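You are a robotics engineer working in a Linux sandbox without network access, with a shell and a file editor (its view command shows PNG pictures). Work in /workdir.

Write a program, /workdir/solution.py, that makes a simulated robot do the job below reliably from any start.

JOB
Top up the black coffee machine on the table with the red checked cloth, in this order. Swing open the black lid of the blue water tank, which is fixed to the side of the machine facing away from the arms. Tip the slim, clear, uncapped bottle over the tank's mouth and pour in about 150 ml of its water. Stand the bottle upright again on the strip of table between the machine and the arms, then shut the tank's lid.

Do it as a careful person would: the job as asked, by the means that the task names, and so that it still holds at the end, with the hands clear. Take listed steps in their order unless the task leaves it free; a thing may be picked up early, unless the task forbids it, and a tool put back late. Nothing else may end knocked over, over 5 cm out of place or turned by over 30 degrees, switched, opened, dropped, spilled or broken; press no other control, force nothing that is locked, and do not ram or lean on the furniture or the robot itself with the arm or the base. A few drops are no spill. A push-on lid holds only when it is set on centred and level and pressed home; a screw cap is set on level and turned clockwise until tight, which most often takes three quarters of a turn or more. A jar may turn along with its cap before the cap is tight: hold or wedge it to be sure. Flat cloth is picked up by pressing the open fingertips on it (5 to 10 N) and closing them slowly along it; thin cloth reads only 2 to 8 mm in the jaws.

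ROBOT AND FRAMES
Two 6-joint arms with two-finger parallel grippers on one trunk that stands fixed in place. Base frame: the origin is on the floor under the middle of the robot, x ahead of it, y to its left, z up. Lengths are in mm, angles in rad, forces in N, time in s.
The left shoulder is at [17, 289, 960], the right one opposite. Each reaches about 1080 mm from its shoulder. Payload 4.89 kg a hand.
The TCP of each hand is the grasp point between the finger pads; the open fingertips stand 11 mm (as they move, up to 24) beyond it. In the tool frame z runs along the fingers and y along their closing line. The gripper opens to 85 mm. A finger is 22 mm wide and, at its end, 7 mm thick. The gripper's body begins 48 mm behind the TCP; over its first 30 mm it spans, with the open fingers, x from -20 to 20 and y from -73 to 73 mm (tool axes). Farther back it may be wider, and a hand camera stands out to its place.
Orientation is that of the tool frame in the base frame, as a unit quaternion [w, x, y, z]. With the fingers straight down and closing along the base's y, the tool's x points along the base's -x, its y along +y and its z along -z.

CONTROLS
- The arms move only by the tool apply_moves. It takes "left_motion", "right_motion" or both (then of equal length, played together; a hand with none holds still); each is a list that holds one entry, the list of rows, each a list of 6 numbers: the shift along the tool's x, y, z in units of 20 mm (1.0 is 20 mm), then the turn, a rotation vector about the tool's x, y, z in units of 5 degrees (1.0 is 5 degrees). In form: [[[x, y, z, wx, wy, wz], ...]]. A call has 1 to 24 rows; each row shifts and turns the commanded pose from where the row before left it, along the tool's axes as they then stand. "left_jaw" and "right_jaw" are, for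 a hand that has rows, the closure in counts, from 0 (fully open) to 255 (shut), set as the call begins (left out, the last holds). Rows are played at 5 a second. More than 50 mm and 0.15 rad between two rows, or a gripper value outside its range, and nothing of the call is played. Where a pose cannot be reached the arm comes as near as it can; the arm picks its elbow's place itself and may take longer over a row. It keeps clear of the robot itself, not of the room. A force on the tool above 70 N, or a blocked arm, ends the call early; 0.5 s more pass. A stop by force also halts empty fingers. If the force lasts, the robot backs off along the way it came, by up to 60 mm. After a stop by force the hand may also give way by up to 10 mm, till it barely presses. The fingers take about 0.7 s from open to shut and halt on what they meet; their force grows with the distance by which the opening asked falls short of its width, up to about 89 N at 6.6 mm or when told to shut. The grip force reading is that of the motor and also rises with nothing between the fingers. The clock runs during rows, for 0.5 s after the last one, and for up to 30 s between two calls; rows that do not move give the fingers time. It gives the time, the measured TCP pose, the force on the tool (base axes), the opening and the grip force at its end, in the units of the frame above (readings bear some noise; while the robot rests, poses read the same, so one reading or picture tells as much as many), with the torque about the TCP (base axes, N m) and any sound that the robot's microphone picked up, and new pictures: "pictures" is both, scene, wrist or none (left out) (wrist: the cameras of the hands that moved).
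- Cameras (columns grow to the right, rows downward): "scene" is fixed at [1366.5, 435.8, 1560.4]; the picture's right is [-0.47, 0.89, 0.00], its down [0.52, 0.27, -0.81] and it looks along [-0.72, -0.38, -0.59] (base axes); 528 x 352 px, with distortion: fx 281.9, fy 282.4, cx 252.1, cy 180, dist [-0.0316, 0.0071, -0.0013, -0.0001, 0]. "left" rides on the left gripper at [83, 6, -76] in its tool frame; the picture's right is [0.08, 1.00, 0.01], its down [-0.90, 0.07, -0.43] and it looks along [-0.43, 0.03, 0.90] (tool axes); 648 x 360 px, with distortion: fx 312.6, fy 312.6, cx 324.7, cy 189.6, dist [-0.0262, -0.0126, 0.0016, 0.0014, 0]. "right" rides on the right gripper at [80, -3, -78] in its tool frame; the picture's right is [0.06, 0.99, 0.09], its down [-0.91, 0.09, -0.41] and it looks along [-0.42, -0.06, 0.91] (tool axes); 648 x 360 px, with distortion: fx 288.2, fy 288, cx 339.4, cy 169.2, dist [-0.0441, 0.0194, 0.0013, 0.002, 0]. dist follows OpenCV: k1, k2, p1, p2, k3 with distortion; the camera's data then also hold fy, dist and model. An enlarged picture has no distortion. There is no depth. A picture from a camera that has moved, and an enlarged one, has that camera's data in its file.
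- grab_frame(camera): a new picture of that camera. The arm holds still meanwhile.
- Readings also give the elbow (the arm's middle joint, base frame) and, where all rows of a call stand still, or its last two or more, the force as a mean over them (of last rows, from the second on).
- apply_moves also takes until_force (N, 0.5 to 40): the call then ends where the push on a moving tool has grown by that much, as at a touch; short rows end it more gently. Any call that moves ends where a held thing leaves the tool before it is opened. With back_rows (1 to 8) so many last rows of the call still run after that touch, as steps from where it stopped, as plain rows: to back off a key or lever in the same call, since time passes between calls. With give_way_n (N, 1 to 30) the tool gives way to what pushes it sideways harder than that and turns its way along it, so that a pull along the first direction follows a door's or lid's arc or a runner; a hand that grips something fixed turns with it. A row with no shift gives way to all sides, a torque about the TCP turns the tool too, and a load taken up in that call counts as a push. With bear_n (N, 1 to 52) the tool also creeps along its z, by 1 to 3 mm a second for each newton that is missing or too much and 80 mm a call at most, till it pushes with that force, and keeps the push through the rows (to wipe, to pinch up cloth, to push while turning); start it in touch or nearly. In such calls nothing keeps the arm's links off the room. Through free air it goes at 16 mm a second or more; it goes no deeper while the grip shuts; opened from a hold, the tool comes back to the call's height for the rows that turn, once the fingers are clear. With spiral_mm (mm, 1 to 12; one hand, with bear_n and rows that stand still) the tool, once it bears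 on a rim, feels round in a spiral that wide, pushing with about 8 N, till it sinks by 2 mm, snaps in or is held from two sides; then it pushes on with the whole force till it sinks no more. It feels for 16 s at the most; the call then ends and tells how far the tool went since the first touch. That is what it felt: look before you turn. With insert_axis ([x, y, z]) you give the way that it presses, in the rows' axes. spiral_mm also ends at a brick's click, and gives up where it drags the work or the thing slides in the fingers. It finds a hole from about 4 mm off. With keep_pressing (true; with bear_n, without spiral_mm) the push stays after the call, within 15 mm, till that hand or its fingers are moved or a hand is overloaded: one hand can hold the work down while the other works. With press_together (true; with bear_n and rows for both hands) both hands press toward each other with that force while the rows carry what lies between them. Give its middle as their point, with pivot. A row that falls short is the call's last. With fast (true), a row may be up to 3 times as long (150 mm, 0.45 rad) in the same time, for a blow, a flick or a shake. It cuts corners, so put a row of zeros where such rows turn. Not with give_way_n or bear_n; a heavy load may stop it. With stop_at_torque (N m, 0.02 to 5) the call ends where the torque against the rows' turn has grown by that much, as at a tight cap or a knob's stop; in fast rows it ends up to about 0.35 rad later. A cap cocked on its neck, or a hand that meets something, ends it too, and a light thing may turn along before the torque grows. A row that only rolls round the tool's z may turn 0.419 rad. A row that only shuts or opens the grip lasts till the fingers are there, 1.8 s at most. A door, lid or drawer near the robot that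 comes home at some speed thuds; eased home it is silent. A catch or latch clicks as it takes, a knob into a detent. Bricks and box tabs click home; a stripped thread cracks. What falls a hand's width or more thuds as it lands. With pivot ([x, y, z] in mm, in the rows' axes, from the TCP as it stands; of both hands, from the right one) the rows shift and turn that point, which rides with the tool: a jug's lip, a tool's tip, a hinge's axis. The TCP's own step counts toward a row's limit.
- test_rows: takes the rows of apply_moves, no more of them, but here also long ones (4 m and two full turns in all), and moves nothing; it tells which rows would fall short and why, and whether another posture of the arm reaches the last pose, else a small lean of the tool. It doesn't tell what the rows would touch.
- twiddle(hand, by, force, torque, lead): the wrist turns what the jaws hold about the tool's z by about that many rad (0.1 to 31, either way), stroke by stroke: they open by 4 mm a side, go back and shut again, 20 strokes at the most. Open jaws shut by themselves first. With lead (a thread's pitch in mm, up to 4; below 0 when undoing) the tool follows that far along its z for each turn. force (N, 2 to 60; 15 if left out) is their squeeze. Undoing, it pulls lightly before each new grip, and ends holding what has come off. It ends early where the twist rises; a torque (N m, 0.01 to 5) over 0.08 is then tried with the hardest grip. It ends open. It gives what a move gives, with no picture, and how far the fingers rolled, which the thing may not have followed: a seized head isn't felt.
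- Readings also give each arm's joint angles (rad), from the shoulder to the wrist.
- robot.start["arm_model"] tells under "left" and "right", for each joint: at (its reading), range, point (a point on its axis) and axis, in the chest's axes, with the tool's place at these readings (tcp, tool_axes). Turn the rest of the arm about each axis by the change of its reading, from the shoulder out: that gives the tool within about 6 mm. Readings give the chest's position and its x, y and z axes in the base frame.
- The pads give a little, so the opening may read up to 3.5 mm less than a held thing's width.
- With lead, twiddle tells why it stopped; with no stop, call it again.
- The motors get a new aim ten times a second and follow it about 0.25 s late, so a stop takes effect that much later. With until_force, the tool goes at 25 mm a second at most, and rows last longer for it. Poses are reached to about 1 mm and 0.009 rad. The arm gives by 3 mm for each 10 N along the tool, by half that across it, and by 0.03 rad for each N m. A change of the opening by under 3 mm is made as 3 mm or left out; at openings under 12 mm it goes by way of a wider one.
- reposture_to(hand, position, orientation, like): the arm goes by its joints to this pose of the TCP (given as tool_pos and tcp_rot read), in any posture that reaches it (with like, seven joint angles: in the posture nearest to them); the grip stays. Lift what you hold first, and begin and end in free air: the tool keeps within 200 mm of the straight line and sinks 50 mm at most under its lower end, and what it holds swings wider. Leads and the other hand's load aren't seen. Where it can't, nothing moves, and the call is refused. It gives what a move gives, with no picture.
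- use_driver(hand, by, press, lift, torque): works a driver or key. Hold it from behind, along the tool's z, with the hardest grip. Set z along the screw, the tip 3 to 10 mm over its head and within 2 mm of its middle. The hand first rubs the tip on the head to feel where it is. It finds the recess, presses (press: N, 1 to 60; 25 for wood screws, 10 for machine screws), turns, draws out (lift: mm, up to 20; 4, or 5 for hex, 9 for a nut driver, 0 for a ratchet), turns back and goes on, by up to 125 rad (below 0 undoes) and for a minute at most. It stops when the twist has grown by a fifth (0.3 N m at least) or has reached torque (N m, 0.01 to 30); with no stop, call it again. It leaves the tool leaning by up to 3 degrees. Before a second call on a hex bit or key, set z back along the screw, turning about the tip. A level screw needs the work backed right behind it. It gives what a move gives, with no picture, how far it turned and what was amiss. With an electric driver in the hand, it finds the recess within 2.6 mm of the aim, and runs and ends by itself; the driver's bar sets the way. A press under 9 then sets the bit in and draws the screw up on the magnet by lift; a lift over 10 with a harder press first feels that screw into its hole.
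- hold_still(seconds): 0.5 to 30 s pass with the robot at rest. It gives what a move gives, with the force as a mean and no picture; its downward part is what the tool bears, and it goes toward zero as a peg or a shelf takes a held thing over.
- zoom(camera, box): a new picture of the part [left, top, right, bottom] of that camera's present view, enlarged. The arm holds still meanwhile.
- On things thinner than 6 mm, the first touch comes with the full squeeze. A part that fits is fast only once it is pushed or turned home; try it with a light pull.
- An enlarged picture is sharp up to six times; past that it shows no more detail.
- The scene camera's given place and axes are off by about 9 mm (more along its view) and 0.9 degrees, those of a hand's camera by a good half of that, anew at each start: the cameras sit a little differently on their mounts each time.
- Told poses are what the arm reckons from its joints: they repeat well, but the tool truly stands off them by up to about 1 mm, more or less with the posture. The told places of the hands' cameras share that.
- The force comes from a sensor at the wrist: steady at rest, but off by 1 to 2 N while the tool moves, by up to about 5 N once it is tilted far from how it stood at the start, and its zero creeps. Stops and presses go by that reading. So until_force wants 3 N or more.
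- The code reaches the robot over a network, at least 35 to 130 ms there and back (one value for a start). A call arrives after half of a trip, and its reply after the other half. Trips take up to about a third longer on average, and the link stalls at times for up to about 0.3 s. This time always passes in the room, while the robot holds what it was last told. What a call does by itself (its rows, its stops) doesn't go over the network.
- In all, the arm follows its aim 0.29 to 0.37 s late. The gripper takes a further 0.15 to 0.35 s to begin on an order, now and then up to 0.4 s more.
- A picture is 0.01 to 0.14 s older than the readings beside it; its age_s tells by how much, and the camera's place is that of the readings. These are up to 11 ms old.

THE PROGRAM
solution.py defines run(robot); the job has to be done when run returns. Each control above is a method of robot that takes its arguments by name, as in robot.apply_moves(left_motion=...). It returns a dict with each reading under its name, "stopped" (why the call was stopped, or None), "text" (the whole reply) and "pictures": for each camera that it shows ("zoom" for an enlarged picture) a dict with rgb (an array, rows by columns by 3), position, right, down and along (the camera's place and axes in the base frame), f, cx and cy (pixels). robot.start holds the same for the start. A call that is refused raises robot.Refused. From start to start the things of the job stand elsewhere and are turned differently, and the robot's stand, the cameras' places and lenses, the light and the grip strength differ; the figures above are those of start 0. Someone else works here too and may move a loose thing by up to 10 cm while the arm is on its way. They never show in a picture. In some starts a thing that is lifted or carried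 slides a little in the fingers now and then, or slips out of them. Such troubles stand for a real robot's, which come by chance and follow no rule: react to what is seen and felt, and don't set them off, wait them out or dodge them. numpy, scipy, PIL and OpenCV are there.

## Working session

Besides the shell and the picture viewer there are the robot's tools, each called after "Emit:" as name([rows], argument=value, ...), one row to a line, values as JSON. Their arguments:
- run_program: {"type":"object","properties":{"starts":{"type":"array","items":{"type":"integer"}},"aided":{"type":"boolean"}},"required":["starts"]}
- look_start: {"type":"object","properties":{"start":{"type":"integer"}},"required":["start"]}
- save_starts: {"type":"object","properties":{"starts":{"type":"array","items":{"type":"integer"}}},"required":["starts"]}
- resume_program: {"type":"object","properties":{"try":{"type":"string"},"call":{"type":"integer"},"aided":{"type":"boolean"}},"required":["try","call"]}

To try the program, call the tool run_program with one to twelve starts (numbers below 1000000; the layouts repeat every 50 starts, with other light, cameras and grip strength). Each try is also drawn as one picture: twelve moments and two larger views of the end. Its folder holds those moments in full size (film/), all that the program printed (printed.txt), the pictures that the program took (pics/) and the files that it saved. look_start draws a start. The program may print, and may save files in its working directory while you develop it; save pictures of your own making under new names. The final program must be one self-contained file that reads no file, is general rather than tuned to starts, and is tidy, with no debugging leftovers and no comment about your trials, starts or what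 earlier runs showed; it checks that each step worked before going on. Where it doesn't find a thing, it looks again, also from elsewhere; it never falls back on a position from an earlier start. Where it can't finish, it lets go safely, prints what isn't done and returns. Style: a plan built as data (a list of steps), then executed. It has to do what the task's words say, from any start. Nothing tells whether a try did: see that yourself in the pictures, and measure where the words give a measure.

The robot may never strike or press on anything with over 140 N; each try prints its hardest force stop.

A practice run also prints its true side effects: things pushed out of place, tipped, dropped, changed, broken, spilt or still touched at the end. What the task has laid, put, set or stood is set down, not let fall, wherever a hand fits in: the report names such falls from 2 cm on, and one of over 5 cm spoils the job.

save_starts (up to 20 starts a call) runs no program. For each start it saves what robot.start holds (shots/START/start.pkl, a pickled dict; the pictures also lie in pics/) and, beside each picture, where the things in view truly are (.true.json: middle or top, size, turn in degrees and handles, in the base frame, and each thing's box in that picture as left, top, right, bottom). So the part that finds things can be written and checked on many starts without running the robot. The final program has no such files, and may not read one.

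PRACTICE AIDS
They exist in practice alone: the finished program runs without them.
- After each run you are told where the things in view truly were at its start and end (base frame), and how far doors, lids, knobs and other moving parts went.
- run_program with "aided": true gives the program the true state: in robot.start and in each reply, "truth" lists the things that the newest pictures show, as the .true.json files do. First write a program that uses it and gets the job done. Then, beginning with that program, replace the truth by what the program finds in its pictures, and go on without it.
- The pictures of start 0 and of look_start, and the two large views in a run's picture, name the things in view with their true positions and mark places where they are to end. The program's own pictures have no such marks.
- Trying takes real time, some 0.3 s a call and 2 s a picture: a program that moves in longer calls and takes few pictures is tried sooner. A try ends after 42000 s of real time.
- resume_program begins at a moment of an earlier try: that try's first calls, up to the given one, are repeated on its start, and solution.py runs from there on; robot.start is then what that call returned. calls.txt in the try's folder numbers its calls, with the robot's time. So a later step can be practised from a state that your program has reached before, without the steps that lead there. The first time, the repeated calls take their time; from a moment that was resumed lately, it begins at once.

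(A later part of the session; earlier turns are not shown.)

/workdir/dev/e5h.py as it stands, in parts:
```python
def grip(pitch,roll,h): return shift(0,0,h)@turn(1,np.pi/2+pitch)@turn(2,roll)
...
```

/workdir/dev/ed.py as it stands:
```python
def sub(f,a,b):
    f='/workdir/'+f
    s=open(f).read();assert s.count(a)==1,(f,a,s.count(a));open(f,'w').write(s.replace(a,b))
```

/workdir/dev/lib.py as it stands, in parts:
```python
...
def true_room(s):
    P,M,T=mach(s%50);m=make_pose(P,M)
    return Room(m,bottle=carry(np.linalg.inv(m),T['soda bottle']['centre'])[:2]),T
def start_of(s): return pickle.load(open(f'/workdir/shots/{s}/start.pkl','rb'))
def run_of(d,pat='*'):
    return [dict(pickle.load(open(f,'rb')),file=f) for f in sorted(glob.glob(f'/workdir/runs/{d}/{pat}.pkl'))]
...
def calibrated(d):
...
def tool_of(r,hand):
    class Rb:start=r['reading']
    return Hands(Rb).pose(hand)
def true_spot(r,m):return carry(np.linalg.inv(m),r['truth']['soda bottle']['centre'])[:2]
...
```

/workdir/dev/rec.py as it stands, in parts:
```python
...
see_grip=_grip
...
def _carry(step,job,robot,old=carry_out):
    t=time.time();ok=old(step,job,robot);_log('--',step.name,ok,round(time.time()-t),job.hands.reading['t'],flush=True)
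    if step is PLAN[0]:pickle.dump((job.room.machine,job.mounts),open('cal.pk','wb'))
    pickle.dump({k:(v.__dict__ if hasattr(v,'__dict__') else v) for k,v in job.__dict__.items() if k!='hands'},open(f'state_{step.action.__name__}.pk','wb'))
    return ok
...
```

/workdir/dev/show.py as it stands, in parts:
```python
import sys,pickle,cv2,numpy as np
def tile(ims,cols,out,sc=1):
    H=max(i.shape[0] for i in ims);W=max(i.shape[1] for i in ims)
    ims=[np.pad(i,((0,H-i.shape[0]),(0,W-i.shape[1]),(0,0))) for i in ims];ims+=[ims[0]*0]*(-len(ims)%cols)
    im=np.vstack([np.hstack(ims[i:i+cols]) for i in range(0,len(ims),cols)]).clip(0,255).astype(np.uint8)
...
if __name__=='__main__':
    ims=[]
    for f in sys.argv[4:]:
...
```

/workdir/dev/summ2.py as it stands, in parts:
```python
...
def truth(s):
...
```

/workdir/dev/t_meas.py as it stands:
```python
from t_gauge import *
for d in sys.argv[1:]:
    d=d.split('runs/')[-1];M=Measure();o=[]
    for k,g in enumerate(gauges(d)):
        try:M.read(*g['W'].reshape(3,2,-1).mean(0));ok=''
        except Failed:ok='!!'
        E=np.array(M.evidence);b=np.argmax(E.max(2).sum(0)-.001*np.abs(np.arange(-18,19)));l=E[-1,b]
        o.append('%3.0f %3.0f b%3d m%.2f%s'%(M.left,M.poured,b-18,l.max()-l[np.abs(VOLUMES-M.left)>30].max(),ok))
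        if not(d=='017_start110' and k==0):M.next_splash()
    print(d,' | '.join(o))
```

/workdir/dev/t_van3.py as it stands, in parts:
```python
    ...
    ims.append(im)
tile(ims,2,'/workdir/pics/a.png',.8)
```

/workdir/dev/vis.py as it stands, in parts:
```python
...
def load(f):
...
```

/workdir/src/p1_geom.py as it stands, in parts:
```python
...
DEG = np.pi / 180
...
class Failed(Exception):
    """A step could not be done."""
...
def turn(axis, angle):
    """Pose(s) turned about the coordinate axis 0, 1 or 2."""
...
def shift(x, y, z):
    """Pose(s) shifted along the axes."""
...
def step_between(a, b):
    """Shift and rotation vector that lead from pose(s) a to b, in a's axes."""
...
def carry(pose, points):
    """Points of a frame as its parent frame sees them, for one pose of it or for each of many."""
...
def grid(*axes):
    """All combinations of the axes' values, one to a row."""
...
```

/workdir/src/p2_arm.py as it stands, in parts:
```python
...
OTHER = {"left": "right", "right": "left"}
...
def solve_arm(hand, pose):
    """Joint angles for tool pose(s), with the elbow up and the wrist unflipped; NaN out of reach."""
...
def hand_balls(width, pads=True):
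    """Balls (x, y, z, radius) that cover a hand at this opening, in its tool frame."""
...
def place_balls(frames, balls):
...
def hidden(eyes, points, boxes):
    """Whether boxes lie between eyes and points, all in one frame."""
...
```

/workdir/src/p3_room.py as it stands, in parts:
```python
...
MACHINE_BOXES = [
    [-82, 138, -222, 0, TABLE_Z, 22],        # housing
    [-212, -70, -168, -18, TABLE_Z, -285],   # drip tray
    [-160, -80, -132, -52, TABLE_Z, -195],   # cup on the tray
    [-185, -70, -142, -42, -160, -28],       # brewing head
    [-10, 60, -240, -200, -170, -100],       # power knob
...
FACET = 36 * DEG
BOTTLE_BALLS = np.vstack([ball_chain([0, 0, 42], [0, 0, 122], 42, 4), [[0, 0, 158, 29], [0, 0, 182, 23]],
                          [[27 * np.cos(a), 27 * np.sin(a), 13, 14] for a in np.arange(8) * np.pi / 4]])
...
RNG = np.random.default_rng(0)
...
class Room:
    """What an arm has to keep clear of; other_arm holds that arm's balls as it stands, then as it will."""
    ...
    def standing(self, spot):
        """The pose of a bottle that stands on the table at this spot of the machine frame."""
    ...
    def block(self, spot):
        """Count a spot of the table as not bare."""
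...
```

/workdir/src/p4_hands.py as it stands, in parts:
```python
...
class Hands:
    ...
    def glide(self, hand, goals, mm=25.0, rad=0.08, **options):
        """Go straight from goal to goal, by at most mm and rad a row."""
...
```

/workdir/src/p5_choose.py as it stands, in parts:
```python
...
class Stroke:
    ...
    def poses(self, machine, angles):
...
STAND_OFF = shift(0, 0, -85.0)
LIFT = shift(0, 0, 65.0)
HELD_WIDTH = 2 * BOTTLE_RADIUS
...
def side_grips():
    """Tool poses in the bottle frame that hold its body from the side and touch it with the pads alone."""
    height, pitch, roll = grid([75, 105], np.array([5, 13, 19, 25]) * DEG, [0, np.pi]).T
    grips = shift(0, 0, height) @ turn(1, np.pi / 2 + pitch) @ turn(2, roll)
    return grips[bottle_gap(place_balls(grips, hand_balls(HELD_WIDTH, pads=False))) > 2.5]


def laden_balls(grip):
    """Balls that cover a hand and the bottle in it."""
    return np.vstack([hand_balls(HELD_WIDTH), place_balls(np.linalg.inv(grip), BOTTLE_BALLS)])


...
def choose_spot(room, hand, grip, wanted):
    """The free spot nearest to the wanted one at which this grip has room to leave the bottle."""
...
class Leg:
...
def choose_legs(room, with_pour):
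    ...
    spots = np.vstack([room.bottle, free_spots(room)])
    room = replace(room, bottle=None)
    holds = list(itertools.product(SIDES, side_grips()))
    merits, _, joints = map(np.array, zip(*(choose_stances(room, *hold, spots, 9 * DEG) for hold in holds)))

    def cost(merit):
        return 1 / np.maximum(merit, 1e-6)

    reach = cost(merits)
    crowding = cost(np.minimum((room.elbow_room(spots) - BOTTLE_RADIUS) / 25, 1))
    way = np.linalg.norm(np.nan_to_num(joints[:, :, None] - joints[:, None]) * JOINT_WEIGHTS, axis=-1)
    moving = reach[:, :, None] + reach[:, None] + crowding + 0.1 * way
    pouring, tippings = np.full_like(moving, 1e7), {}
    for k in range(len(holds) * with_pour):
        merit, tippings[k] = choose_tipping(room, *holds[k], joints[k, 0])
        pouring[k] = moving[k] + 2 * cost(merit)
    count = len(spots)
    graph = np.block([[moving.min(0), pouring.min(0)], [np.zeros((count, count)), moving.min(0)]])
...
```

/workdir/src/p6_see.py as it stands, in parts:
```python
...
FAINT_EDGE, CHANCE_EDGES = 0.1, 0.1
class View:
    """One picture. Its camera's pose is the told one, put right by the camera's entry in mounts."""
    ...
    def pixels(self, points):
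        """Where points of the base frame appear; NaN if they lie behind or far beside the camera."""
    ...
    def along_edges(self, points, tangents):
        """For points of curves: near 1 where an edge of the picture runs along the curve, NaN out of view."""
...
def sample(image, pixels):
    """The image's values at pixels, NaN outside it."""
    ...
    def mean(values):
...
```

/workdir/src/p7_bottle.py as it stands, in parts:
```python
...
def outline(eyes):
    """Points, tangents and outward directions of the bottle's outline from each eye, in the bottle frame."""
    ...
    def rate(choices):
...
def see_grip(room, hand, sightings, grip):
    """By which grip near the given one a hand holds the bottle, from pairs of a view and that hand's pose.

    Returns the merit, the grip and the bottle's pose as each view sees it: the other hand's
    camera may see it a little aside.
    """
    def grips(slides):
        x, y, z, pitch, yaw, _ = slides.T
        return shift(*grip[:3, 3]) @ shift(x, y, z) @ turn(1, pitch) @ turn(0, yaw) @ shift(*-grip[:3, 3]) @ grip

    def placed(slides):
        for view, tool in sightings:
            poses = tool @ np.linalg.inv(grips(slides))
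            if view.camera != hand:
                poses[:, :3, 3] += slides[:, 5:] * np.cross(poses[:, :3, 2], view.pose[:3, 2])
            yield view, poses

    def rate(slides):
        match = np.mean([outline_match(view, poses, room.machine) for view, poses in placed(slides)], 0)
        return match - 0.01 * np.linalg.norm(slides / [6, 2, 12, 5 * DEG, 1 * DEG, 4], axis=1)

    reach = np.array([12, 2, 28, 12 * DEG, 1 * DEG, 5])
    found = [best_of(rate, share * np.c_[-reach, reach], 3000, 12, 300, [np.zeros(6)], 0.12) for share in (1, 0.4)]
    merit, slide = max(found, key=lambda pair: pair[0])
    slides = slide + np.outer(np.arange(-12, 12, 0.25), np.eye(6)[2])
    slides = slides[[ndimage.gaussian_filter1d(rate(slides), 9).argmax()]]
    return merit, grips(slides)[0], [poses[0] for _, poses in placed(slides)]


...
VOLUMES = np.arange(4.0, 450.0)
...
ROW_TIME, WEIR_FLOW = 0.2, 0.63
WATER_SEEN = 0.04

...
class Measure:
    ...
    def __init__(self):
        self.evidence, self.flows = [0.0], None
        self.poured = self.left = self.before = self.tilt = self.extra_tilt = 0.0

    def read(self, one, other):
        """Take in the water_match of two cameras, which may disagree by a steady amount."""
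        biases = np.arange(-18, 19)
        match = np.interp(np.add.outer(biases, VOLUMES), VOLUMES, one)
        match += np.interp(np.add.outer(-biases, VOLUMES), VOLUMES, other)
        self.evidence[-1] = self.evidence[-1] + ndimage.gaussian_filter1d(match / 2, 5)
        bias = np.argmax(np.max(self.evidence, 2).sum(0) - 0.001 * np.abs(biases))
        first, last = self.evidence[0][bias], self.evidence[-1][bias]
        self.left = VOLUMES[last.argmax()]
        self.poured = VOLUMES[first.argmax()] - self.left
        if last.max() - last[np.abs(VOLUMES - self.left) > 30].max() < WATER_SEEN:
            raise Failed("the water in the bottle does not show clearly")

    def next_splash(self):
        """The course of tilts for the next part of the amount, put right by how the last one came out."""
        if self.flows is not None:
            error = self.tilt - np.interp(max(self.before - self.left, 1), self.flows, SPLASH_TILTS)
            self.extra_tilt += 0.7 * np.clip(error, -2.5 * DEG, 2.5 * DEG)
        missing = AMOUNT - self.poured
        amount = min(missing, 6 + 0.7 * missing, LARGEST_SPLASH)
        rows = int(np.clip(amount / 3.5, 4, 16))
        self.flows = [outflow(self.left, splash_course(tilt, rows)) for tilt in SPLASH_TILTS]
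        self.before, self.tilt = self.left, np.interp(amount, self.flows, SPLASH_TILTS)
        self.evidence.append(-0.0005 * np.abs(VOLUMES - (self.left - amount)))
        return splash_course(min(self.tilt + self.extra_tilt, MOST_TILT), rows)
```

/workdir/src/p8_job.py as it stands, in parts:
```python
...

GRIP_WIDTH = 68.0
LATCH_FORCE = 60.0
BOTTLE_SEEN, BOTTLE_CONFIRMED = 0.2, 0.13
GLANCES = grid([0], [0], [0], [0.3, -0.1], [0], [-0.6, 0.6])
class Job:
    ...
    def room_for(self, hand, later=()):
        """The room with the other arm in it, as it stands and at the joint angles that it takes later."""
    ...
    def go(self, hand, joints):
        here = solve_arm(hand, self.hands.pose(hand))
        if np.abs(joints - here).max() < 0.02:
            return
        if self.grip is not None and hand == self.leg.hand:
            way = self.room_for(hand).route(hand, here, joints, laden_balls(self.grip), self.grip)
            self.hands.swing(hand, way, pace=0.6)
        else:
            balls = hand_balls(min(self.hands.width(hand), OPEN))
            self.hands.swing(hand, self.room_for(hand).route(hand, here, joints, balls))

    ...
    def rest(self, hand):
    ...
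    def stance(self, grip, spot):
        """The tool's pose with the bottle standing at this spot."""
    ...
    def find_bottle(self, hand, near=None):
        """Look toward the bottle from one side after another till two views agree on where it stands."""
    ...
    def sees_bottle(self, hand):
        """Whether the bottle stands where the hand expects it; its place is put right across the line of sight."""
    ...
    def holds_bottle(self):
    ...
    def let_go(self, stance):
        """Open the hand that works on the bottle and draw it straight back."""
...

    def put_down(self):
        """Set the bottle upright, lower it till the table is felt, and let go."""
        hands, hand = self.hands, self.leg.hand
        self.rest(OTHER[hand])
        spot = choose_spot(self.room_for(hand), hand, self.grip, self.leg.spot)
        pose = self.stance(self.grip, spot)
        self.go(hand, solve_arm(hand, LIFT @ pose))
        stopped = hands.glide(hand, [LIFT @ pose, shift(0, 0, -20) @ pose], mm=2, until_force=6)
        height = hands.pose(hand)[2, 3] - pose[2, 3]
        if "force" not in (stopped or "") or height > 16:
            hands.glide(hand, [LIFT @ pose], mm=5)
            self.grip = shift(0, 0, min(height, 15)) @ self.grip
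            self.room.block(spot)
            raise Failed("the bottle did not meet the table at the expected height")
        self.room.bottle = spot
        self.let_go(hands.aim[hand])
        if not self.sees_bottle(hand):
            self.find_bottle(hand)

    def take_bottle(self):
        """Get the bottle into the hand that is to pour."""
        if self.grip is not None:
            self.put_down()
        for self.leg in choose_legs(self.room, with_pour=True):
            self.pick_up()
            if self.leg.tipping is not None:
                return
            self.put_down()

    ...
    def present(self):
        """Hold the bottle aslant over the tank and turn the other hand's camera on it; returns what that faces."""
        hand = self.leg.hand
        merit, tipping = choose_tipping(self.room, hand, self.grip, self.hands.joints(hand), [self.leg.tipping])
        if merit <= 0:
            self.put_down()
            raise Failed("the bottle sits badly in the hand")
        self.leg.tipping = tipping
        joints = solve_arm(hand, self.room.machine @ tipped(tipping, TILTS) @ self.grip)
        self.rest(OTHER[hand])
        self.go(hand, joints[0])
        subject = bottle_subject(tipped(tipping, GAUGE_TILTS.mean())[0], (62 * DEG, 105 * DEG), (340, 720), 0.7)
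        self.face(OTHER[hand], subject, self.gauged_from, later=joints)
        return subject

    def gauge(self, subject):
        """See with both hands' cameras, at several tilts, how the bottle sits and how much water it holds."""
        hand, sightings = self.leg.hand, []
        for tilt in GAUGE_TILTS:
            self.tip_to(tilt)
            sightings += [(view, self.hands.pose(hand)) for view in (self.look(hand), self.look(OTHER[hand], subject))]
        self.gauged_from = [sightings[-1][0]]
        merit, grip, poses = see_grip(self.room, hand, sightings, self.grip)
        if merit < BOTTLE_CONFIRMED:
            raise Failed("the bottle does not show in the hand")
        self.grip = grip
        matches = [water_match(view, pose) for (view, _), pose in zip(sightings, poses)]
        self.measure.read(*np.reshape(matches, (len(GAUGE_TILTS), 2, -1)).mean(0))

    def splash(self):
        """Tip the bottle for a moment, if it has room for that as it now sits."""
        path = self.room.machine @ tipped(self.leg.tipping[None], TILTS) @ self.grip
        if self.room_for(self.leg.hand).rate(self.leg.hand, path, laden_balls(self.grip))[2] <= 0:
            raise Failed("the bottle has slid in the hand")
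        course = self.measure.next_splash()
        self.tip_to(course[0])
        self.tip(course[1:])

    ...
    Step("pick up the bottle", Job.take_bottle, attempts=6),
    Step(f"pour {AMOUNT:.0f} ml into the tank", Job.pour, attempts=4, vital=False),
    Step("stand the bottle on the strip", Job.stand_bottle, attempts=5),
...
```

```bash
cd /workdir && sed -i "s/if k!='hands'}/if k not in('hands','gauged_from')}/" dev/rec.py && for d in runs/019_start*; do echo "== ${d: -3} $(grep -h '^leg' $d/log.txt | grep -v None | tail -1 | sed -E 's/ +/ /g' | cut -c5-40)"; grep -h -E "grip [0-9-]|WATER" $d/log.txt | sed -E 's/ +/ /g; s/slide \[[^]]*\] //; s/ tilt.*//; s/WATER //' | paste - - | cut -c1-170; done; grep -E "stop|resting|lifted|MOVED" runs/019_start2{01,28}/log.txt | cut -c15-170
```

```text
== 201 right [ -0.95 0. -0.33 105. ] [ 205.
27 grip 0.19 err [-2.55 0.56 2.14 -0.18] first [-0.54 0. -0.37 -0.17] 78.0	[258. 255.] [0.19 0.01] left 257.0 poured 0.0
33 grip 0.17 err [-3.77 0.14 1.87 -0.04] first [-0.91 -0.33 0.03 -0.15] 78.0	[185. 216.] [0.18 0.02] left 185.0 poured 72.0
39 grip 0.16 err [-3.11 0.51 3.03 0.42] first [ 1.65 0.05 -0.57 0.07] 76.3	[122. 132.] [0.13 0.11] left 127.0 poured 131.0
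45 grip 0.18 err [-3.07 -0.6 1.78 -0.23] first [ 1.42 -0.97 -0.6 -0.32] 76.3	[100. 109.] [0.13 0.16] left 105.0 poured 154.0
== 202 right [ 0.95 0. -0.33 75. ] [-170. -
20 grip 0.35 err [-1.42 -0.55 0.55 -0.64] first [ 1.57 0.28 -0.08 -0.97] 76.4	[245. 252.] [0.23 0.14] left 248.0 poured 0.0
26 grip 0.34 err [ 0.22 0.06 0.15 -0.83] first [ 0.66 0.8 -1.89 -3.38] 75.9	[175. 176.] [0.26 0.15] left 177.0 poured 71.0
32 grip 0.36 err [ 0.15 -0.07 0.33 -0.72] first [ 0.53 0.55 -2.48 -3.35] 75.9	[117. 132.] [0.21 0.14] left 121.0 poured 127.0
38 grip 0.33 err [ 0.51 -0.53 0.16 -0.47] first [ 1.41 0.09 -3.96 -4.55] 75.9	[93. 59.] [0.18 0.11] left 99.0 poured 150.0
== 204 left [ 0.95 0. -0.33 75. ] [-145. -3
20 grip 0.24 err [-2.58 -1.57 -0.07 0.04] first [-0.62 -1.26 -0.53 0.34] 76.4	[232. 246.] [0.18 0.22] left 239.0 poured 0.0
26 grip 0.25 err [-2.38 -0.73 -0.46 -0.09] first [-0.75 -0.46 -0.74 0.36] 76.4	[154. 177.] [0.13 0.2 ] left 173.0 poured 67.0
32 grip 0.25 err [-2.13 -1.77 -0.07 0.17] first [ 0.09 -1.53 -0.54 0.61] 76.4	[104. 123.] [0.15 0.15] left 113.0 poured 126.0
38 grip 0.24 err [-2.58 -1.11 0.11 -0.12] first [-0.71 -1.01 -0.6 0.36] 76.0	[82. 99.] [0.17 0.15] left 90.0 poured 149.0
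== 207 right [ -0.95 0. -0.33 105. ] [-153.
20 grip 0.48 err [-3.09 1.29 -0.85 0.29] first [ -0.54 -0.11 -22.52 -0.05] 76.0	[278. 293.] [0.1 0.16] left 286.0 poured 0.0
26 grip 0.44 err [-1.69 1.43 -1.77 0.49] first [ 0.17 -0.46 -22.53 0.14] 76.0	[272. 283.] [0.14 0.17] left 281.0 poured 0.0
32 grip 0.42 err [-2.73 1.37 -1.91 0.29] first [ -0.38 -0.29 -22.88 -0.25] 76.0	[202. 217.] [0.1 0.18] left 210.0 poured 71.0
38 grip 0.41 err [-3.24 0.61 -2.17 -0.37] first [ 0.89 -0.67 -23.39 -1.43] 76.0	[138. 147.] [0.13 0.15] left 143.0 poured 138.0
44 grip 0.41 err [-3.47 1.66 -2.15 0.34] first [ 0.87 0.34 -23.29 -0.83] 76.0	[127. 137.] [0.13 0.16] left 132.0 poured 149.0
== 213 right [ -0.91 0. -0.42 105. ] [ -95.
25 grip 0.47 err [-3.43 -0.29 -4.88 -0.59] first [-2.42 -0.04 -4.97 -0.76] 78.3	[194. 200.] [0.2 0.22] left 197.0 poured 0.0
31 grip 0.46 err [-1.02 -1.37 -3.53 -0.05] first [-2.26 -0.03 -4.11 -0.11] 78.3	[127. 125.] [0.15 0.23] left 127.0 poured 70.0
37 grip 0.46 err [-0.86 -1.57 -3.72 0.18] first [-1.82 -0.36 -4.84 -0.02] 78.3	[63. 63.] [0.13 0.21] left 63.0 poured 134.0
43 grip 0.44 err [-1.07 -1.03 -2.97 -0.73] first [-2.11 -0.03 -4.02 -0.77] 78.3	[42. 44.] [0.12 0.2 ] left 43.0 poured 154.0
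== 216 left [ 0.97 0. -0.22 75. ] [-170. -3
20 grip 0.33 err [-2.83 -0.83 -1.01 -0.7 ] first [-0.4 0.74 -0.21 -0.59] 79.6	[194. 223.] [0.17 0.2 ] left 209.0 poured 0.0
26 grip 0.34 err [-3.1 -1. -0.24 0.25] first [-1.07 0.19 0.28 0.34] 79.6	[135. 167.] [0.13 0.19] left 151.0 poured 57.0
32 grip 0.33 err [-3.4 -0.86 -1.15 -0.77] first [-0.46 0.74 0.1 -0.53] 79.6	[74. 96.] [0.1 0.17] left 86.0 poured 123.0
38 grip 0.35 err [-3.94 -1.53 -1.67 0.37] first [-0.42 0.71 -0.15 0.37] 79.6	[50. 69.] [0.07 0.17] left 60.0 poured 149.0
== 217 right [ -0.91 0. -0.42 105. ] [-145.
20 grip 0.52 err [ 1.28 -1.18 -0.02 0.03] first [ 0.8 -0.19 -0.37 -0.05] 79.6	[275. 283.] [0.16 0.21] left 279.0 poured 0.0
26 grip 0.51 err [ 0.61 -0.39 -0.84 0.45] first [ 0.53 0.56 -0.59 0.02] 79.6	[195. 205.] [0.12 0.2 ] left 202.0 poured 77.0
32 grip 0.50 err [ 1.82 -1.02 -1.48 0.2 ] first [ 1.19 -0.21 -1.55 -0.47] 79.6	[143. 145.] [0.11 0.2 ] left 145.0 poured 134.0
38 grip 0.51 err [ 1.32 -1.02 -1.25 0.56] first [ 1.08 -0.12 -1.2 0.2 ] 79.6	[126. 122.] [0.13 0.2 ] left 124.0 poured 155.0
== 219 left [ -0.91 0. -0.42 105. ] [-195. 
20 grip 0.50 err [-3.07 1.67 -1.8 -0.9 ] first [-2.26 1.48 -0.43 -0.8 ] 77.3	[211. 218.] [0.19 0.28] left 214.0 poured 0.0
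26 grip 0.49 err [-2.56 1.76 -1.81 -0.93] first [-1.38 2. -0.34 -0.59] 77.3	[141. 149.] [0.15 0.2 ] left 145.0 poured 69.0
32 grip 0.49 err [-3.58 1.34 -1.53 -0.06] first [-2.09 1.86 -0.59 -0.32] 77.3	[82. 98.] [0.11 0.2 ] left 91.0 poured 123.0
38 grip 0.50 err [-2.29 1.79 -1.91 -0.83] first [-0.08 2.12 -0.07 -0.01] 75.9	[53. 56.] [0.16 0.27] left 54.0 poured 160.0
== 220 left [ -0.95 0. -0.33 105. ] [-120. 
20 grip 0.15 err [-0.63 -0.21 -2.42 -0.1 ] first [ 0.75 0.26 -1.62 -0.1 ] 79.0	[364. 274.] [0.09 0.03] left 268.0 poured 0.0
26 grip 0.17 err [-1.1 -0.51 -1.72 -0.01] first [ 0.36 0.08 -1.45 -0.15] 79.0	[362. 274.] [0.1 0.02] left 271.0 poured 0.0
32 grip 0.34 err [-0.42 -0.32 -0.56 -0.07] first [ 1.11 0.11 -1.62 -0.26] 79.0	[367. 38.] [0.1 0.05] left 272.0 poured 0.0
38 grip 0.17 err [-0.33 -0.53 -1.71 -0.01] first [ 1.16 -0.19 -1.23 0.17] 79.0	[360. 323.] [0.09 0.04] left 272.0 poured 0.0
== 225 right [ -0.91 0. -0.42 105. ] [ 205.
25 grip 0.51 err [-0.12 -0.55 -1.46 0.21] first [ 1.57 -0.23 -2.48 0.07] 76.0	[203. 198.] [0.2 0.24] left 201.0 poured 0.0
31 grip 0.48 err [-0.52 0.31 -1.34 0.27] first [ 1.33 0.52 -2.59 0.08] 76.0	[126. 120.] [0.22 0.23] left 123.0 poured 78.0
37 grip 0.46 err [ 1.11 -0.44 -0.88 -0.05] first [-2.34 -0.25 -8.48 -0.16] 76.0	[66. 64.] [0.14 0.22] left 65.0 poured 136.0
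43 grip 0.42 err [-3.05 -0.18 -2.75 -0.25] first [ -8.5 0. -13.21 -0.15] 76.0	[47. 50.] [0.12 0.15] left 48.0 poured 153.0
== 228 left [ -0.95 0. -0.33 105. ] [-195. 
22 grip 0.15 err [-3.6 -0.77 0.28 -0.67] first [ -0.85 0.09 -25.94 0.03] 78.4	[224. 229.] [0.18 0.07] left 227.0 poured 0.0
28 grip 0.31 err [-0.97 1.46 -1.16 -1.02] first [ -0.78 0.71 -26.63 0.21] 78.4	[232. 234.] [0.17 0.07] left 229.0 poured 0.0
34 grip 0.29 err [-1.11 1.17 -0.07 -0.86] first [ -0.88 0.46 -25.79 0.17] 78.4	[175. 172.] [0.13 0.09] left 173.0 poured 56.0
40 grip 0.30 err [ 0.44 0.98 -0.24 -0.54] first [ -0.96 0.82 -25.73 0.06] 78.4	[106. 104.] [0.11 0.04] left 105.0 poured 123.0
46 grip 0.31 err [ 0.16 0.84 -0.76 -0.07] first [ -1.18 0.78 -26.18 0.45] 78.4	[75. 74.] [0.1 0.05] left 75.0 poured 153.0
== 229 left [ -0.91 0. -0.42 105. ] [-145. 
20 grip 0.44 err [ 1.08 0.45 -0.95 0.02] first [ 0.21 -0.17 0.11 0.03] 79.2	[236. 241.] [0.23 0.2 ] left 237.0 poured 0.0
26 grip 0.45 err [ 1.3 0.61 -0.77 0.36] first [0.31 0.03 0.29 0.29] 79.2	[162. 172.] [0.18 0.24] left 166.0 poured 73.0
32 grip 0.43 err [ 0.76 0.14 -0.92 0.04] first [ 0.05 -0.63 0.18 -0. ] 79.2	[ 98. 100.] [0.17 0.23] left 99.0 poured 139.0
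38 grip 0.42 err [ 1.99 0.48 -0.68 0.17] first [ 0.57 -0.26 -0.39 -0.1 ] 79.2	[86. 90.] [0.18 0.2 ] left 88.0 poured 150.0
201/log.txt:   stop 144.7 stopped in row 5 (right hand): the force on the tool changed by as much as was asked; the commanded pose now lies on the row's lin
201/log.txt:lifted [-0.61  1.35 -1.59]
201/log.txt:   stop 233.9 stopped in row 4 (left hand): the force on the tool changed by as much as was asked; the commanded pose now lies on the row's line
201/log.txt:   stop 256.8 stopped in row 11 (left hand): the force on the tool changed by as much as was asked; the commanded pose now lies on the row's lin
201/log.txt:resting [ 0.89  1.69 -2.84]
201/log.txt:15 sees_bottle [0.48] [ 187.83 -129.16] err [-9.16 -5.45] MOVED [-8.02 -6.72]
201/log.txt:16 find_bottle [0.63] [ 192.04 -130.61] err [-4.94 -6.89] MOVED [9.16 5.45]
201/log.txt:17 find_bottle [0.61 0.66] [ 193.59 -126.83] err [-3.39 -3.11] MOVED [4.94 6.89]
201/log.txt:lifted [-0.69  2.79 -3.64]
228/log.txt:   stop 153.2 stopped in row 5 (left hand): the force on the tool changed by as much as was asked; the commanded pose now lies on the row's line
228/log.txt:11 find_bottle [0.6] [-190.89 -263.02] err [0.67 0.84] MOVED [-54.7   25.29]
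228/log.txt:lifted [-1.43 -1.15 -3.4 ]
```

```bash
cd /workdir/dev && python - <<'E'
from lib import *
from summ2 import truth
print([(k,v[0].get('size')) for k,v in truth(5).items() if 'caps' in k])
ims=[]
for d,ns in [('019_start220',[17,18,24,30,36]),('019_start228',[19,20,26]),('019_start201',[25])]:
    for n in ns:
        r=run_of(d,'%03d*'%n)[0];im=r['picture']['rgb'][...,::-1].copy();print(im.shape);im=cv2.resize(im,(648,360),interpolation=cv2.INTER_AREA);cv2.putText(im,r['file'][18:-4],(2,14),0,.5,(0,255,0),1);ims.append(im)
tile(ims,3,'/workdir/pics/a.png',1)
E
```

```text
[]
(360, 648, 3)
(359, 648, 3)
(359, 648, 3)
(359, 648, 3)
(359, 648, 3)
(360, 648, 3)
(359, 648, 3)
(359, 648, 3)
(359, 648, 3)
```

View /workdir/pics/a.png

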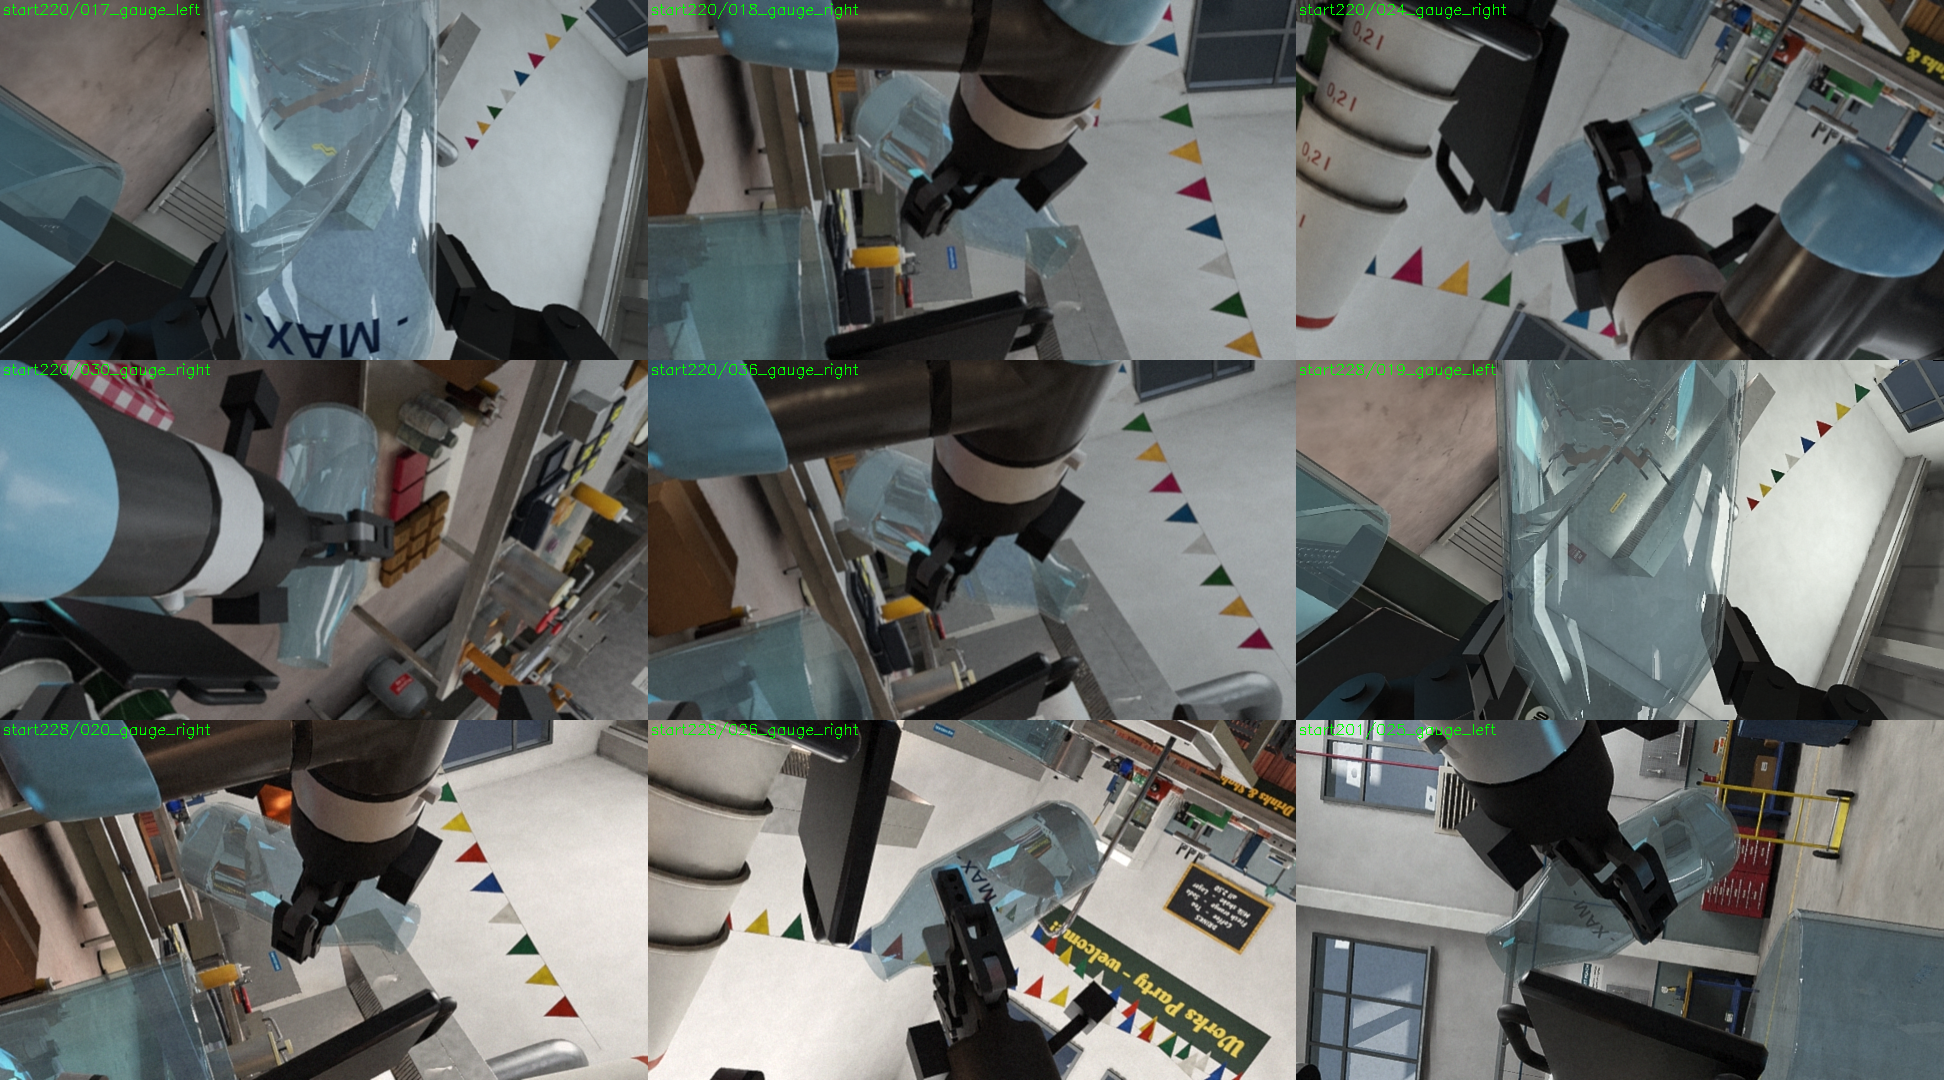

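```bash
cd /workdir && cat > /tmp/e5.py <<'E'
import sys;sys.path.insert(0,'/workdir/dev')
from ed import sub
sub('src/p5_choose.py','LIFT = shift(0, 0, 65.0)','LIFT = shift(0, 0, 80.0)\nSAG = 25.0')
sub('src/p5_choose.py','grid([75, 105],','grid([75, 90, 105],')
sub('src/p5_choose.py','''def laden_balls(grip):
    """Balls that cover a hand and the bottle in it."""
    return np.vstack([hand_balls(HELD_WIDTH), place_balls(np.linalg.inv(grip), BOTTLE_BALLS)])
''','''def laden_balls(grip, sags=(0,)):
    """Balls that cover a hand and the bottle in it, slid down by each of the sags."""
    return np.vstack([hand_balls(HELD_WIDTH), *place_balls(np.linalg.inv(shift(0, 0, sags) @ grip), BOTTLE_BALLS)])
''')
sub('src/p5_choose.py','''    reach = cost(merits)
''','''    reach = cost(merits) + [[grip[2, 3] / 150] for _, grip in holds]
''')
sub('src/p8_job.py','laden_balls(self.grip), self.grip)','laden_balls(self.grip, (0, SAG)), self.grip)')
sub('src/p7_bottle.py','[12, 2, 28, 12 * DEG','[12, 2, 36, 12 * DEG')
sub('src/p7_bottle.py','WATER_SEEN = 0.04','LIKELY_FILLING = np.interp(VOLUMES, [120, 180, 300, 360], [-0.1, 0, 0, -0.1])\nWATER_SEEN = 0.035')
sub('src/p7_bottle.py','self.evidence, self.flows = [0.0], None','self.evidence, self.likely, self.flows = [0.0], LIKELY_FILLING, None')
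sub('src/p7_bottle.py','ndimage.gaussian_filter1d(match / 2, 5)','ndimage.gaussian_filter1d(match / 2, 5) + self.likely')
sub('src/p7_bottle.py','''        self.evidence.append(-0.0005 * np.abs(VOLUMES - (self.left - amount)))
''','''        self.likely = -0.0005 * np.abs(VOLUMES - self.left + amount) - 0.001 * np.maximum(VOLUMES - self.left - 10, 0)
        self.evidence.append(0.0)
''')
s=open('/workdir/src/p8_job.py').read()
a=s.index('    def put_down(self):');b=s.index('    def take_bottle')
s=s[:a]+'''    def lower(self, spot):
        """Lower the bottle onto a spot; returns whether it met the table about where it should."""
        hands, hand = self.hands, self.leg.hand
        pose = self.stance(self.grip, spot)
        self.go(hand, solve_arm(hand, LIFT @ pose))
        stopped = hands.glide(hand, [LIFT @ pose, shift(0, 0, -SAG) @ pose], mm=2, until_force=6)
        height = hands.pose(hand)[2, 3] - pose[2, 3]
        if not self.holds_bottle() or "force" in (stopped or "") and height < SAG:
            return True
        hands.glide(hand, [LIFT @ pose], mm=5)
        self.grip = shift(0, 0, min(height, 0.7 * SAG)) @ self.grip
        return False

    def put_down(self):
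        """Stand the bottle on the table, trying another spot where something is in the way, and let go."""
        hand = self.leg.hand
        self.rest(OTHER[hand])
        room = self.room_for(hand)
        for _ in range(3):
            spot = choose_spot(room, hand, self.grip, self.leg.spot)
            if self.lower(spot):
                break
            room.block(spot)
        else:
            raise Failed("the bottle did not meet the table at the expected height")
        self.room.bottle = spot
        self.let_go(self.hands.aim[hand])
        if not self.sees_bottle(hand):
            self.find_bottle(hand)

'''+s[b:]
open('/workdir/src/p8_job.py','w').write(s)
sub('src/p8_job.py','''        if merit <= 0:
            self.put_down()''','''        if merit <= 0 or self.grip[2, 3] > HIGHEST_GRIP:
            self.put_down()''')
sub('src/p8_job.py','''        if self.room_for(self.leg.hand).rate(self.leg.hand, path, laden_balls(self.grip))[2] <= 0:
''','''        _, _, gap = self.room_for(self.leg.hand).rate(self.leg.hand, path, laden_balls(self.grip))
        if gap <= 0 or self.grip[2, 3] > HIGHEST_GRIP:
''')
sub('src/p8_job.py','GRIP_WIDTH = 68.0','GRIP_WIDTH, HIGHEST_GRIP = 68.0, 124.0')
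sub('src/p8_job.py','BOTTLE_SEEN, BOTTLE_CONFIRMED = 0.2, 0.13','BOTTLE_SEEN, BOTTLE_CONFIRMED, GRIP_SEEN = 0.2, 0.13, 0.1')
sub('src/p8_job.py','''        if merit < BOTTLE_CONFIRMED:
            raise Failed("the bottle does not show''','''        if merit < GRIP_SEEN:
            raise Failed("the bottle does not show''')
sub('src/p8_job.py','attempts=4, vital=False','attempts=10, vital=False')
E
python /tmp/e5.py; cd dev; export OMP_NUM_THREADS=1 OPENBLAS_NUM_THREADS=1; grep -h -o '"name": "[^"]*capsule[^}]*}' ../shots/*/pics/*.true.json | grep -v -E "flap|drawer" | head -2
(python t_gauge.py ../runs/019_start2{20,01,02} > /tmp/a.txt &  python t_gauge.py ../runs/019_start2{28,07,16} > /tmp/b.txt; wait); cat /tmp/a.txt /tmp/b.txt | head -17; python t_meas.py ../runs/017_start114 ../runs/019_start2{20,01,02,16}
```

```text
220 bear -154 slant  62 dist 577 down  -4 [ 0.38 -0.08] 364 0.09/268 0.08 | 264 0.03/328 0.03
220 bear -143 slant  63 dist 721 down -16 [ 0.34 -0.09] 361 0.09/271 0.09 | 275 0.02/355 -0.01
220 bear  155 slant  65 dist 438 down  26 [0.33 0.28] 367 0.10/277 0.08 |  38 0.05/270 0.04
220 bear -156 slant  63 dist 491 down  -2 [ 0.35 -0.04] 269 0.09/361 0.08 | 320 0.04/279 0.02
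201 bear  140 slant  62 dist 416 down  -5 [0.29 0.02] 261 0.19/425 0.00 | 257 0.01/ 16 -0.01
201 bear  140 slant  63 dist 413 down  -5 [0.26 0.04] 186 0.18/141 0.05 | 216 0.01/184 0.01
201 bear  139 slant  60 dist 415 down  -5 [0.22 0.03] 122 0.12/162 0.03 | 132 0.11/235 0.00
201 bear  139 slant  62 dist 412 down  -5 [0.29 0.07] 100 0.13/156 0.03 | 110 0.16/165 0.01
202 bear   85 slant  96 dist 354 down  25 [0.18 0.52] 245 0.23/201 0.02 | 251 0.13/131 0.07
202 bear   85 slant  95 dist 356 down  25 [0.13 0.52] 176 0.25/439 0.03 | 175 0.15/109 0.07
202 bear   85 slant  95 dist 355 down  25 [0.18 0.53] 116 0.21/416 0.04 | 131 0.14/ 50 0.06
202 bear   85 slant  96 dist 356 down  25 [0.15 0.45]  92 0.18/388 0.04 |  59 0.11/108 0.09
228 bear -154 slant  61 dist 521 down  -6 [0.31 0.02] 224 0.19/356 0.04 | 236 0.09/274 0.05
228 bear -112 slant  65 dist 487 down -20 [0.33 0.31] 236 0.18/130 0.02 | 237 0.07/333 0.03
228 bear -112 slant  64 dist 490 down -20 [0.33 0.28] 175 0.14/280 0.03 | 173 0.09/252 0.01
228 bear -112 slant  64 dist 490 down -20 [0.28 0.3 ] 106 0.11/269 0.02 | 104 0.04/182 0.00
228 bear -113 slant  64 dist 491 down -20 [0.3  0.29]  75 0.10/271 0.03 |  74 0.05/126 0.01
017_start114 241   0 b  0 m0.07 | 181  60 b -1 m0.08 | 112 129 b -2 m0.13 |  90 151 b -2 m0.14
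019_start220 267   0 b  0 m0.05 | 272  -5 b  0 m0.04 | 274  -8 b  1 m0.05 | 270  -3 b  0 m0.02!!
019_start201 259   0 b  1 m0.09 | 186  74 b  0 m0.08 | 127 133 b -1 m0.10 | 105 156 b -3 m0.13
019_start202 248   0 b -2 m0.12 | 176  72 b -1 m0.13 | 120 128 b -3 m0.12 |  99 151 b -6 m0.11
019_start216 208   0 b-13 m0.15 | 150  58 b-15 m0.12 |  89 119 b-14 m0.11 |  60 148 b-13 m0.11
```

```bash
cd /workdir/dev && export OMP_NUM_THREADS=1 OPENBLAS_NUM_THREADS=1; cat > t_cue.py <<'E'
from lib import *
import lib
V=sys.argv[1]
def om(view,poses,machine):
    points, tangents, outward = outline((np.linalg.inv(poses) @ view.pose)[:, :3, 3])
    inside, outside = (view.pixels(carry(poses, points + side * outward)) for side in (-3.5, 1))
    tint=np.clip(20*(sample(view.redness,outside)-sample(view.redness,inside)),-1,1)
    points, tangents = carry(poses, points), tangents @ np.swapaxes(poses[:, :3, :3], 1, 2)
    match = view.along_edges(points, tangents) - CHANCE_EDGES + (0.3*tint if V>'1' else 0)
    if V=='3':match=match*np.clip((sample(view.green,inside)-25)/25,0,1)
    return np.nan_to_num(match).mean(1)
if V!='0':lib.outline_match=om
E=[];rng=np.random.default_rng(1)
for d in sorted(glob.glob('../runs/01[79]*')):
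    R,m,mounts=calibrated(d[8:]);room=Room(m);R=[r for r in R if r['tag']=='gauge']
    for G in (R[:6],R[-6:]):
        S=[(View(r['camera'],r['picture'],mounts),tool_of(r,r['hand'])) for r in G]
        def err(g):return np.mean([carry(np.linalg.inv(t@np.linalg.inv(g)),r['truth']['soda bottle']['centre'])-[0,0,97.5] for r,(v,t) in zip(G,S)],0)
        g=G[0]['grip0'];e=err(g);slid=abs(e[2])>2.5;g=shift(-e[0]*(abs(e[0])>4),0,-e[2])@g
        u=rng.uniform([-5,-28,-5*DEG],[5,3,5*DEG]);g0=shift(*g[:3,3])@shift(u[0],0,u[1])@turn(1,u[2])@shift(*-g[:3,3])@g
        me,g1,P=see_grip(room,G[0]['hand'],S,g0);e=np.r_[err(g1),0 if slid else step_between(g,g1)[4]/DEG,me];E.append(e)
        if np.abs(e).max()>4.5:print(V,d[-3:],e,flush=True)
E=np.array(E);print(V,'rms',np.sqrt((E**2).mean(0)),'mean',E.mean(0),'least merit',np.sort(E[:,4])[:4])
E
(python t_cue.py 0 > /tmp/a.txt &  python t_cue.py 3 > /tmp/b.txt; wait); cat /tmp/a.txt /tmp/b.txt
```

```text
0 105 [-6.45 -0.07 -0.84 -1.4   0.27]
0 111 [-5.23  0.1  -3.25  1.32  0.33]
0 114 [-7.66  0.12  2.62  1.13  0.27]
0 213 [-3.13 -0.49 -4.55  0.    0.46]
0 rms [2.7  0.89 1.57 1.1  0.35] mean [-1.69 -0.21 -0.8   0.12  0.34] least merit [0.15 0.16 0.17 0.17]
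3 111 [-5.35  0.05 -3.    1.23  0.33]
3 213 [-3.35 -0.58 -4.61  0.    0.5 ]
3 rms [2.08 1.03 1.59 0.99 0.42] mean [-1.26 -0.22 -0.64  0.35  0.42] least merit [0.31 0.31 0.32 0.32]
```

```bash
cd /workdir/dev && export OMP_NUM_THREADS=1 OPENBLAS_NUM_THREADS=1; (python t_cue.py 1 > /tmp/a.txt &  python t_cue.py 2 > /tmp/b.txt; wait); cat /tmp/a.txt /tmp/b.txt
```

```text
1 111 [-3.83 -0.39 -2.66  4.99  0.25]
1 213 [-3.44 -0.41 -4.77  0.    0.39]
1 rms [2.19 1.07 1.4  1.13 0.32] mean [-1.18 -0.28 -0.77  0.46  0.31] least merit [0.22 0.22 0.22 0.23]
2 213 [-3.54 -0.44 -5.    0.    0.5 ]
2 217 [-5.2   0.54 -3.34  1.42  0.5 ]
2 rms [2.21 1.11 1.65 0.93 0.43] mean [-1.36 -0.24 -0.83  0.18  0.42] least merit [0.31 0.31 0.32 0.32]
```

```bash
cd /workdir/dev && export OMP_NUM_THREADS=1 OPENBLAS_NUM_THREADS=1; cat > t_cue2.py <<'E'
from lib import *
def parts(view,poses,machine):
    points, tangents, outward = outline((np.linalg.inv(poses) @ view.pose)[:, :3, 3])
    inside, outside = (view.pixels(carry(poses, points + side * outward)) for side in (-3.5, 1))
    within, without = sample(view.green, inside), sample(view.green, outside)
    haze = np.clip(4 * (within - without) / (within + without + 10), -1, 1)
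    red=sample(view.redness, inside)
    tint=np.clip(20*(sample(view.redness,outside)-red),-1,1)
    points, tangents = carry(poses, points), tangents @ np.swapaxes(poses[:, :3, :3], 1, 2)
    M=np.array([view.along_edges(points, tangents) - CHANCE_EDGES,haze,tint,np.clip((red - 0.22) / 0.12, 0, 1),np.clip((45 - within) / 25, 0, 1)])
    back = np.linalg.inv(machine)
    M[:,hidden(carry(back, view.pose[:3, 3]), carry(back, points), MACHINE_BOXES[:1])|np.isnan(M).any(0)] = 0
    return M.mean(2).T.astype(np.float32)
out=[]
for d in sorted(glob.glob('../runs/'+sys.argv[1]+'*')):
    R,m,mounts=calibrated(d[8:]);room=Room(m)
    for r in R:
        if r['tag'] in('find_bottle','sees_bottle'):
            v=View(r['camera'],r['picture'],mounts);b=true_spot(r,m)
            C=np.vstack([RNG.uniform([-5,-5,0],[5,5,FACET],(800,3)),RNG.uniform([-130,-130,0],[130,130,FACET],(9000,3))])
            P=parts(v,room.standing((C[:,:2]+b).T)@turn(2,C[:,2]),m);out.append((r['file'][18:],C,P))
pickle.dump(out,open(f'/tmp/cue{sys.argv[1]}.pk','wb'))
E
(python t_cue2.py 017 &  python t_cue2.py 019; wait); python - <<'E'
import pickle,numpy as np
np.set_printoptions(precision=2,suppress=True,linewidth=200)
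D=pickle.load(open('/tmp/cue017.pk','rb'))+pickle.load(open('/tmp/cue019.pk','rb'));print(len(D))
for w in [(1,.35,0,-1,-1),(1,0,.3,-1,-1),(1,0,.3,-1,0),(1,0,.3,0,0),(1,.15,.3,-1,0),(1,.15,.3,-1,-.3),(1,0,.4,-1,-.2),(1,.1,.3,-1,-.2)]:
    T=[];F=[]
    for f,C,P in D:
        s=P@w;r=np.hypot(C[:,0],C[:,1]);T.append(s[:800].max());F.append(s[r>25].max())
    T=np.array(T);F=np.array(F);print(w,'true',np.sort(T)[:4],np.median(T).round(2),'false',np.sort(F)[-3:],np.median(F).round(2),'margin',np.sort(T-F)[:5])
E
```

```text
177
(1, 0.35, 0, -1, -1) true [0.18 0.2  0.22 0.24] 0.55 false [0.54 0.57 0.73] 0.25 margin [-0.04 -0.03  0.02  0.07  0.08]
(1, 0, 0.3, -1, -1) true [0.32 0.32 0.36 0.38] 0.59 false [0.54 0.57 0.63] 0.26 margin [0.13 0.13 0.15 0.15 0.15]
(1, 0, 0.3, -1, 0) true [0.32 0.32 0.36 0.38] 0.59 false [0.54 0.57 0.63] 0.28 margin [0.12 0.13 0.15 0.15 0.15]
(1, 0, 0.3, 0, 0) true [0.32 0.32 0.36 0.38] 0.59 false [0.54 0.57 0.63] 0.29 margin [0.08 0.11 0.11 0.12 0.13]
(1, 0.15, 0.3, -1, 0) true [0.28 0.28 0.35 0.37] 0.63 false [0.58 0.63 0.7 ] 0.31 margin [0.09 0.1  0.1  0.11 0.16]
(1, 0.15, 0.3, -1, -0.3) true [0.28 0.28 0.35 0.37] 0.63 false [0.58 0.63 0.7 ] 0.29 margin [0.09 0.1  0.11 0.15 0.16]
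(1, 0, 0.4, -1, -0.2) true [0.34 0.35 0.38 0.4 ] 0.64 false [0.58 0.61 0.65] 0.3 margin [0.13 0.15 0.15 0.16 0.16]
(1, 0.1, 0.3, -1, -0.2) true [0.29 0.29 0.35 0.37] 0.61 false [0.57 0.61 0.68] 0.29 margin [0.11 0.11 0.13 0.15 0.15]
```

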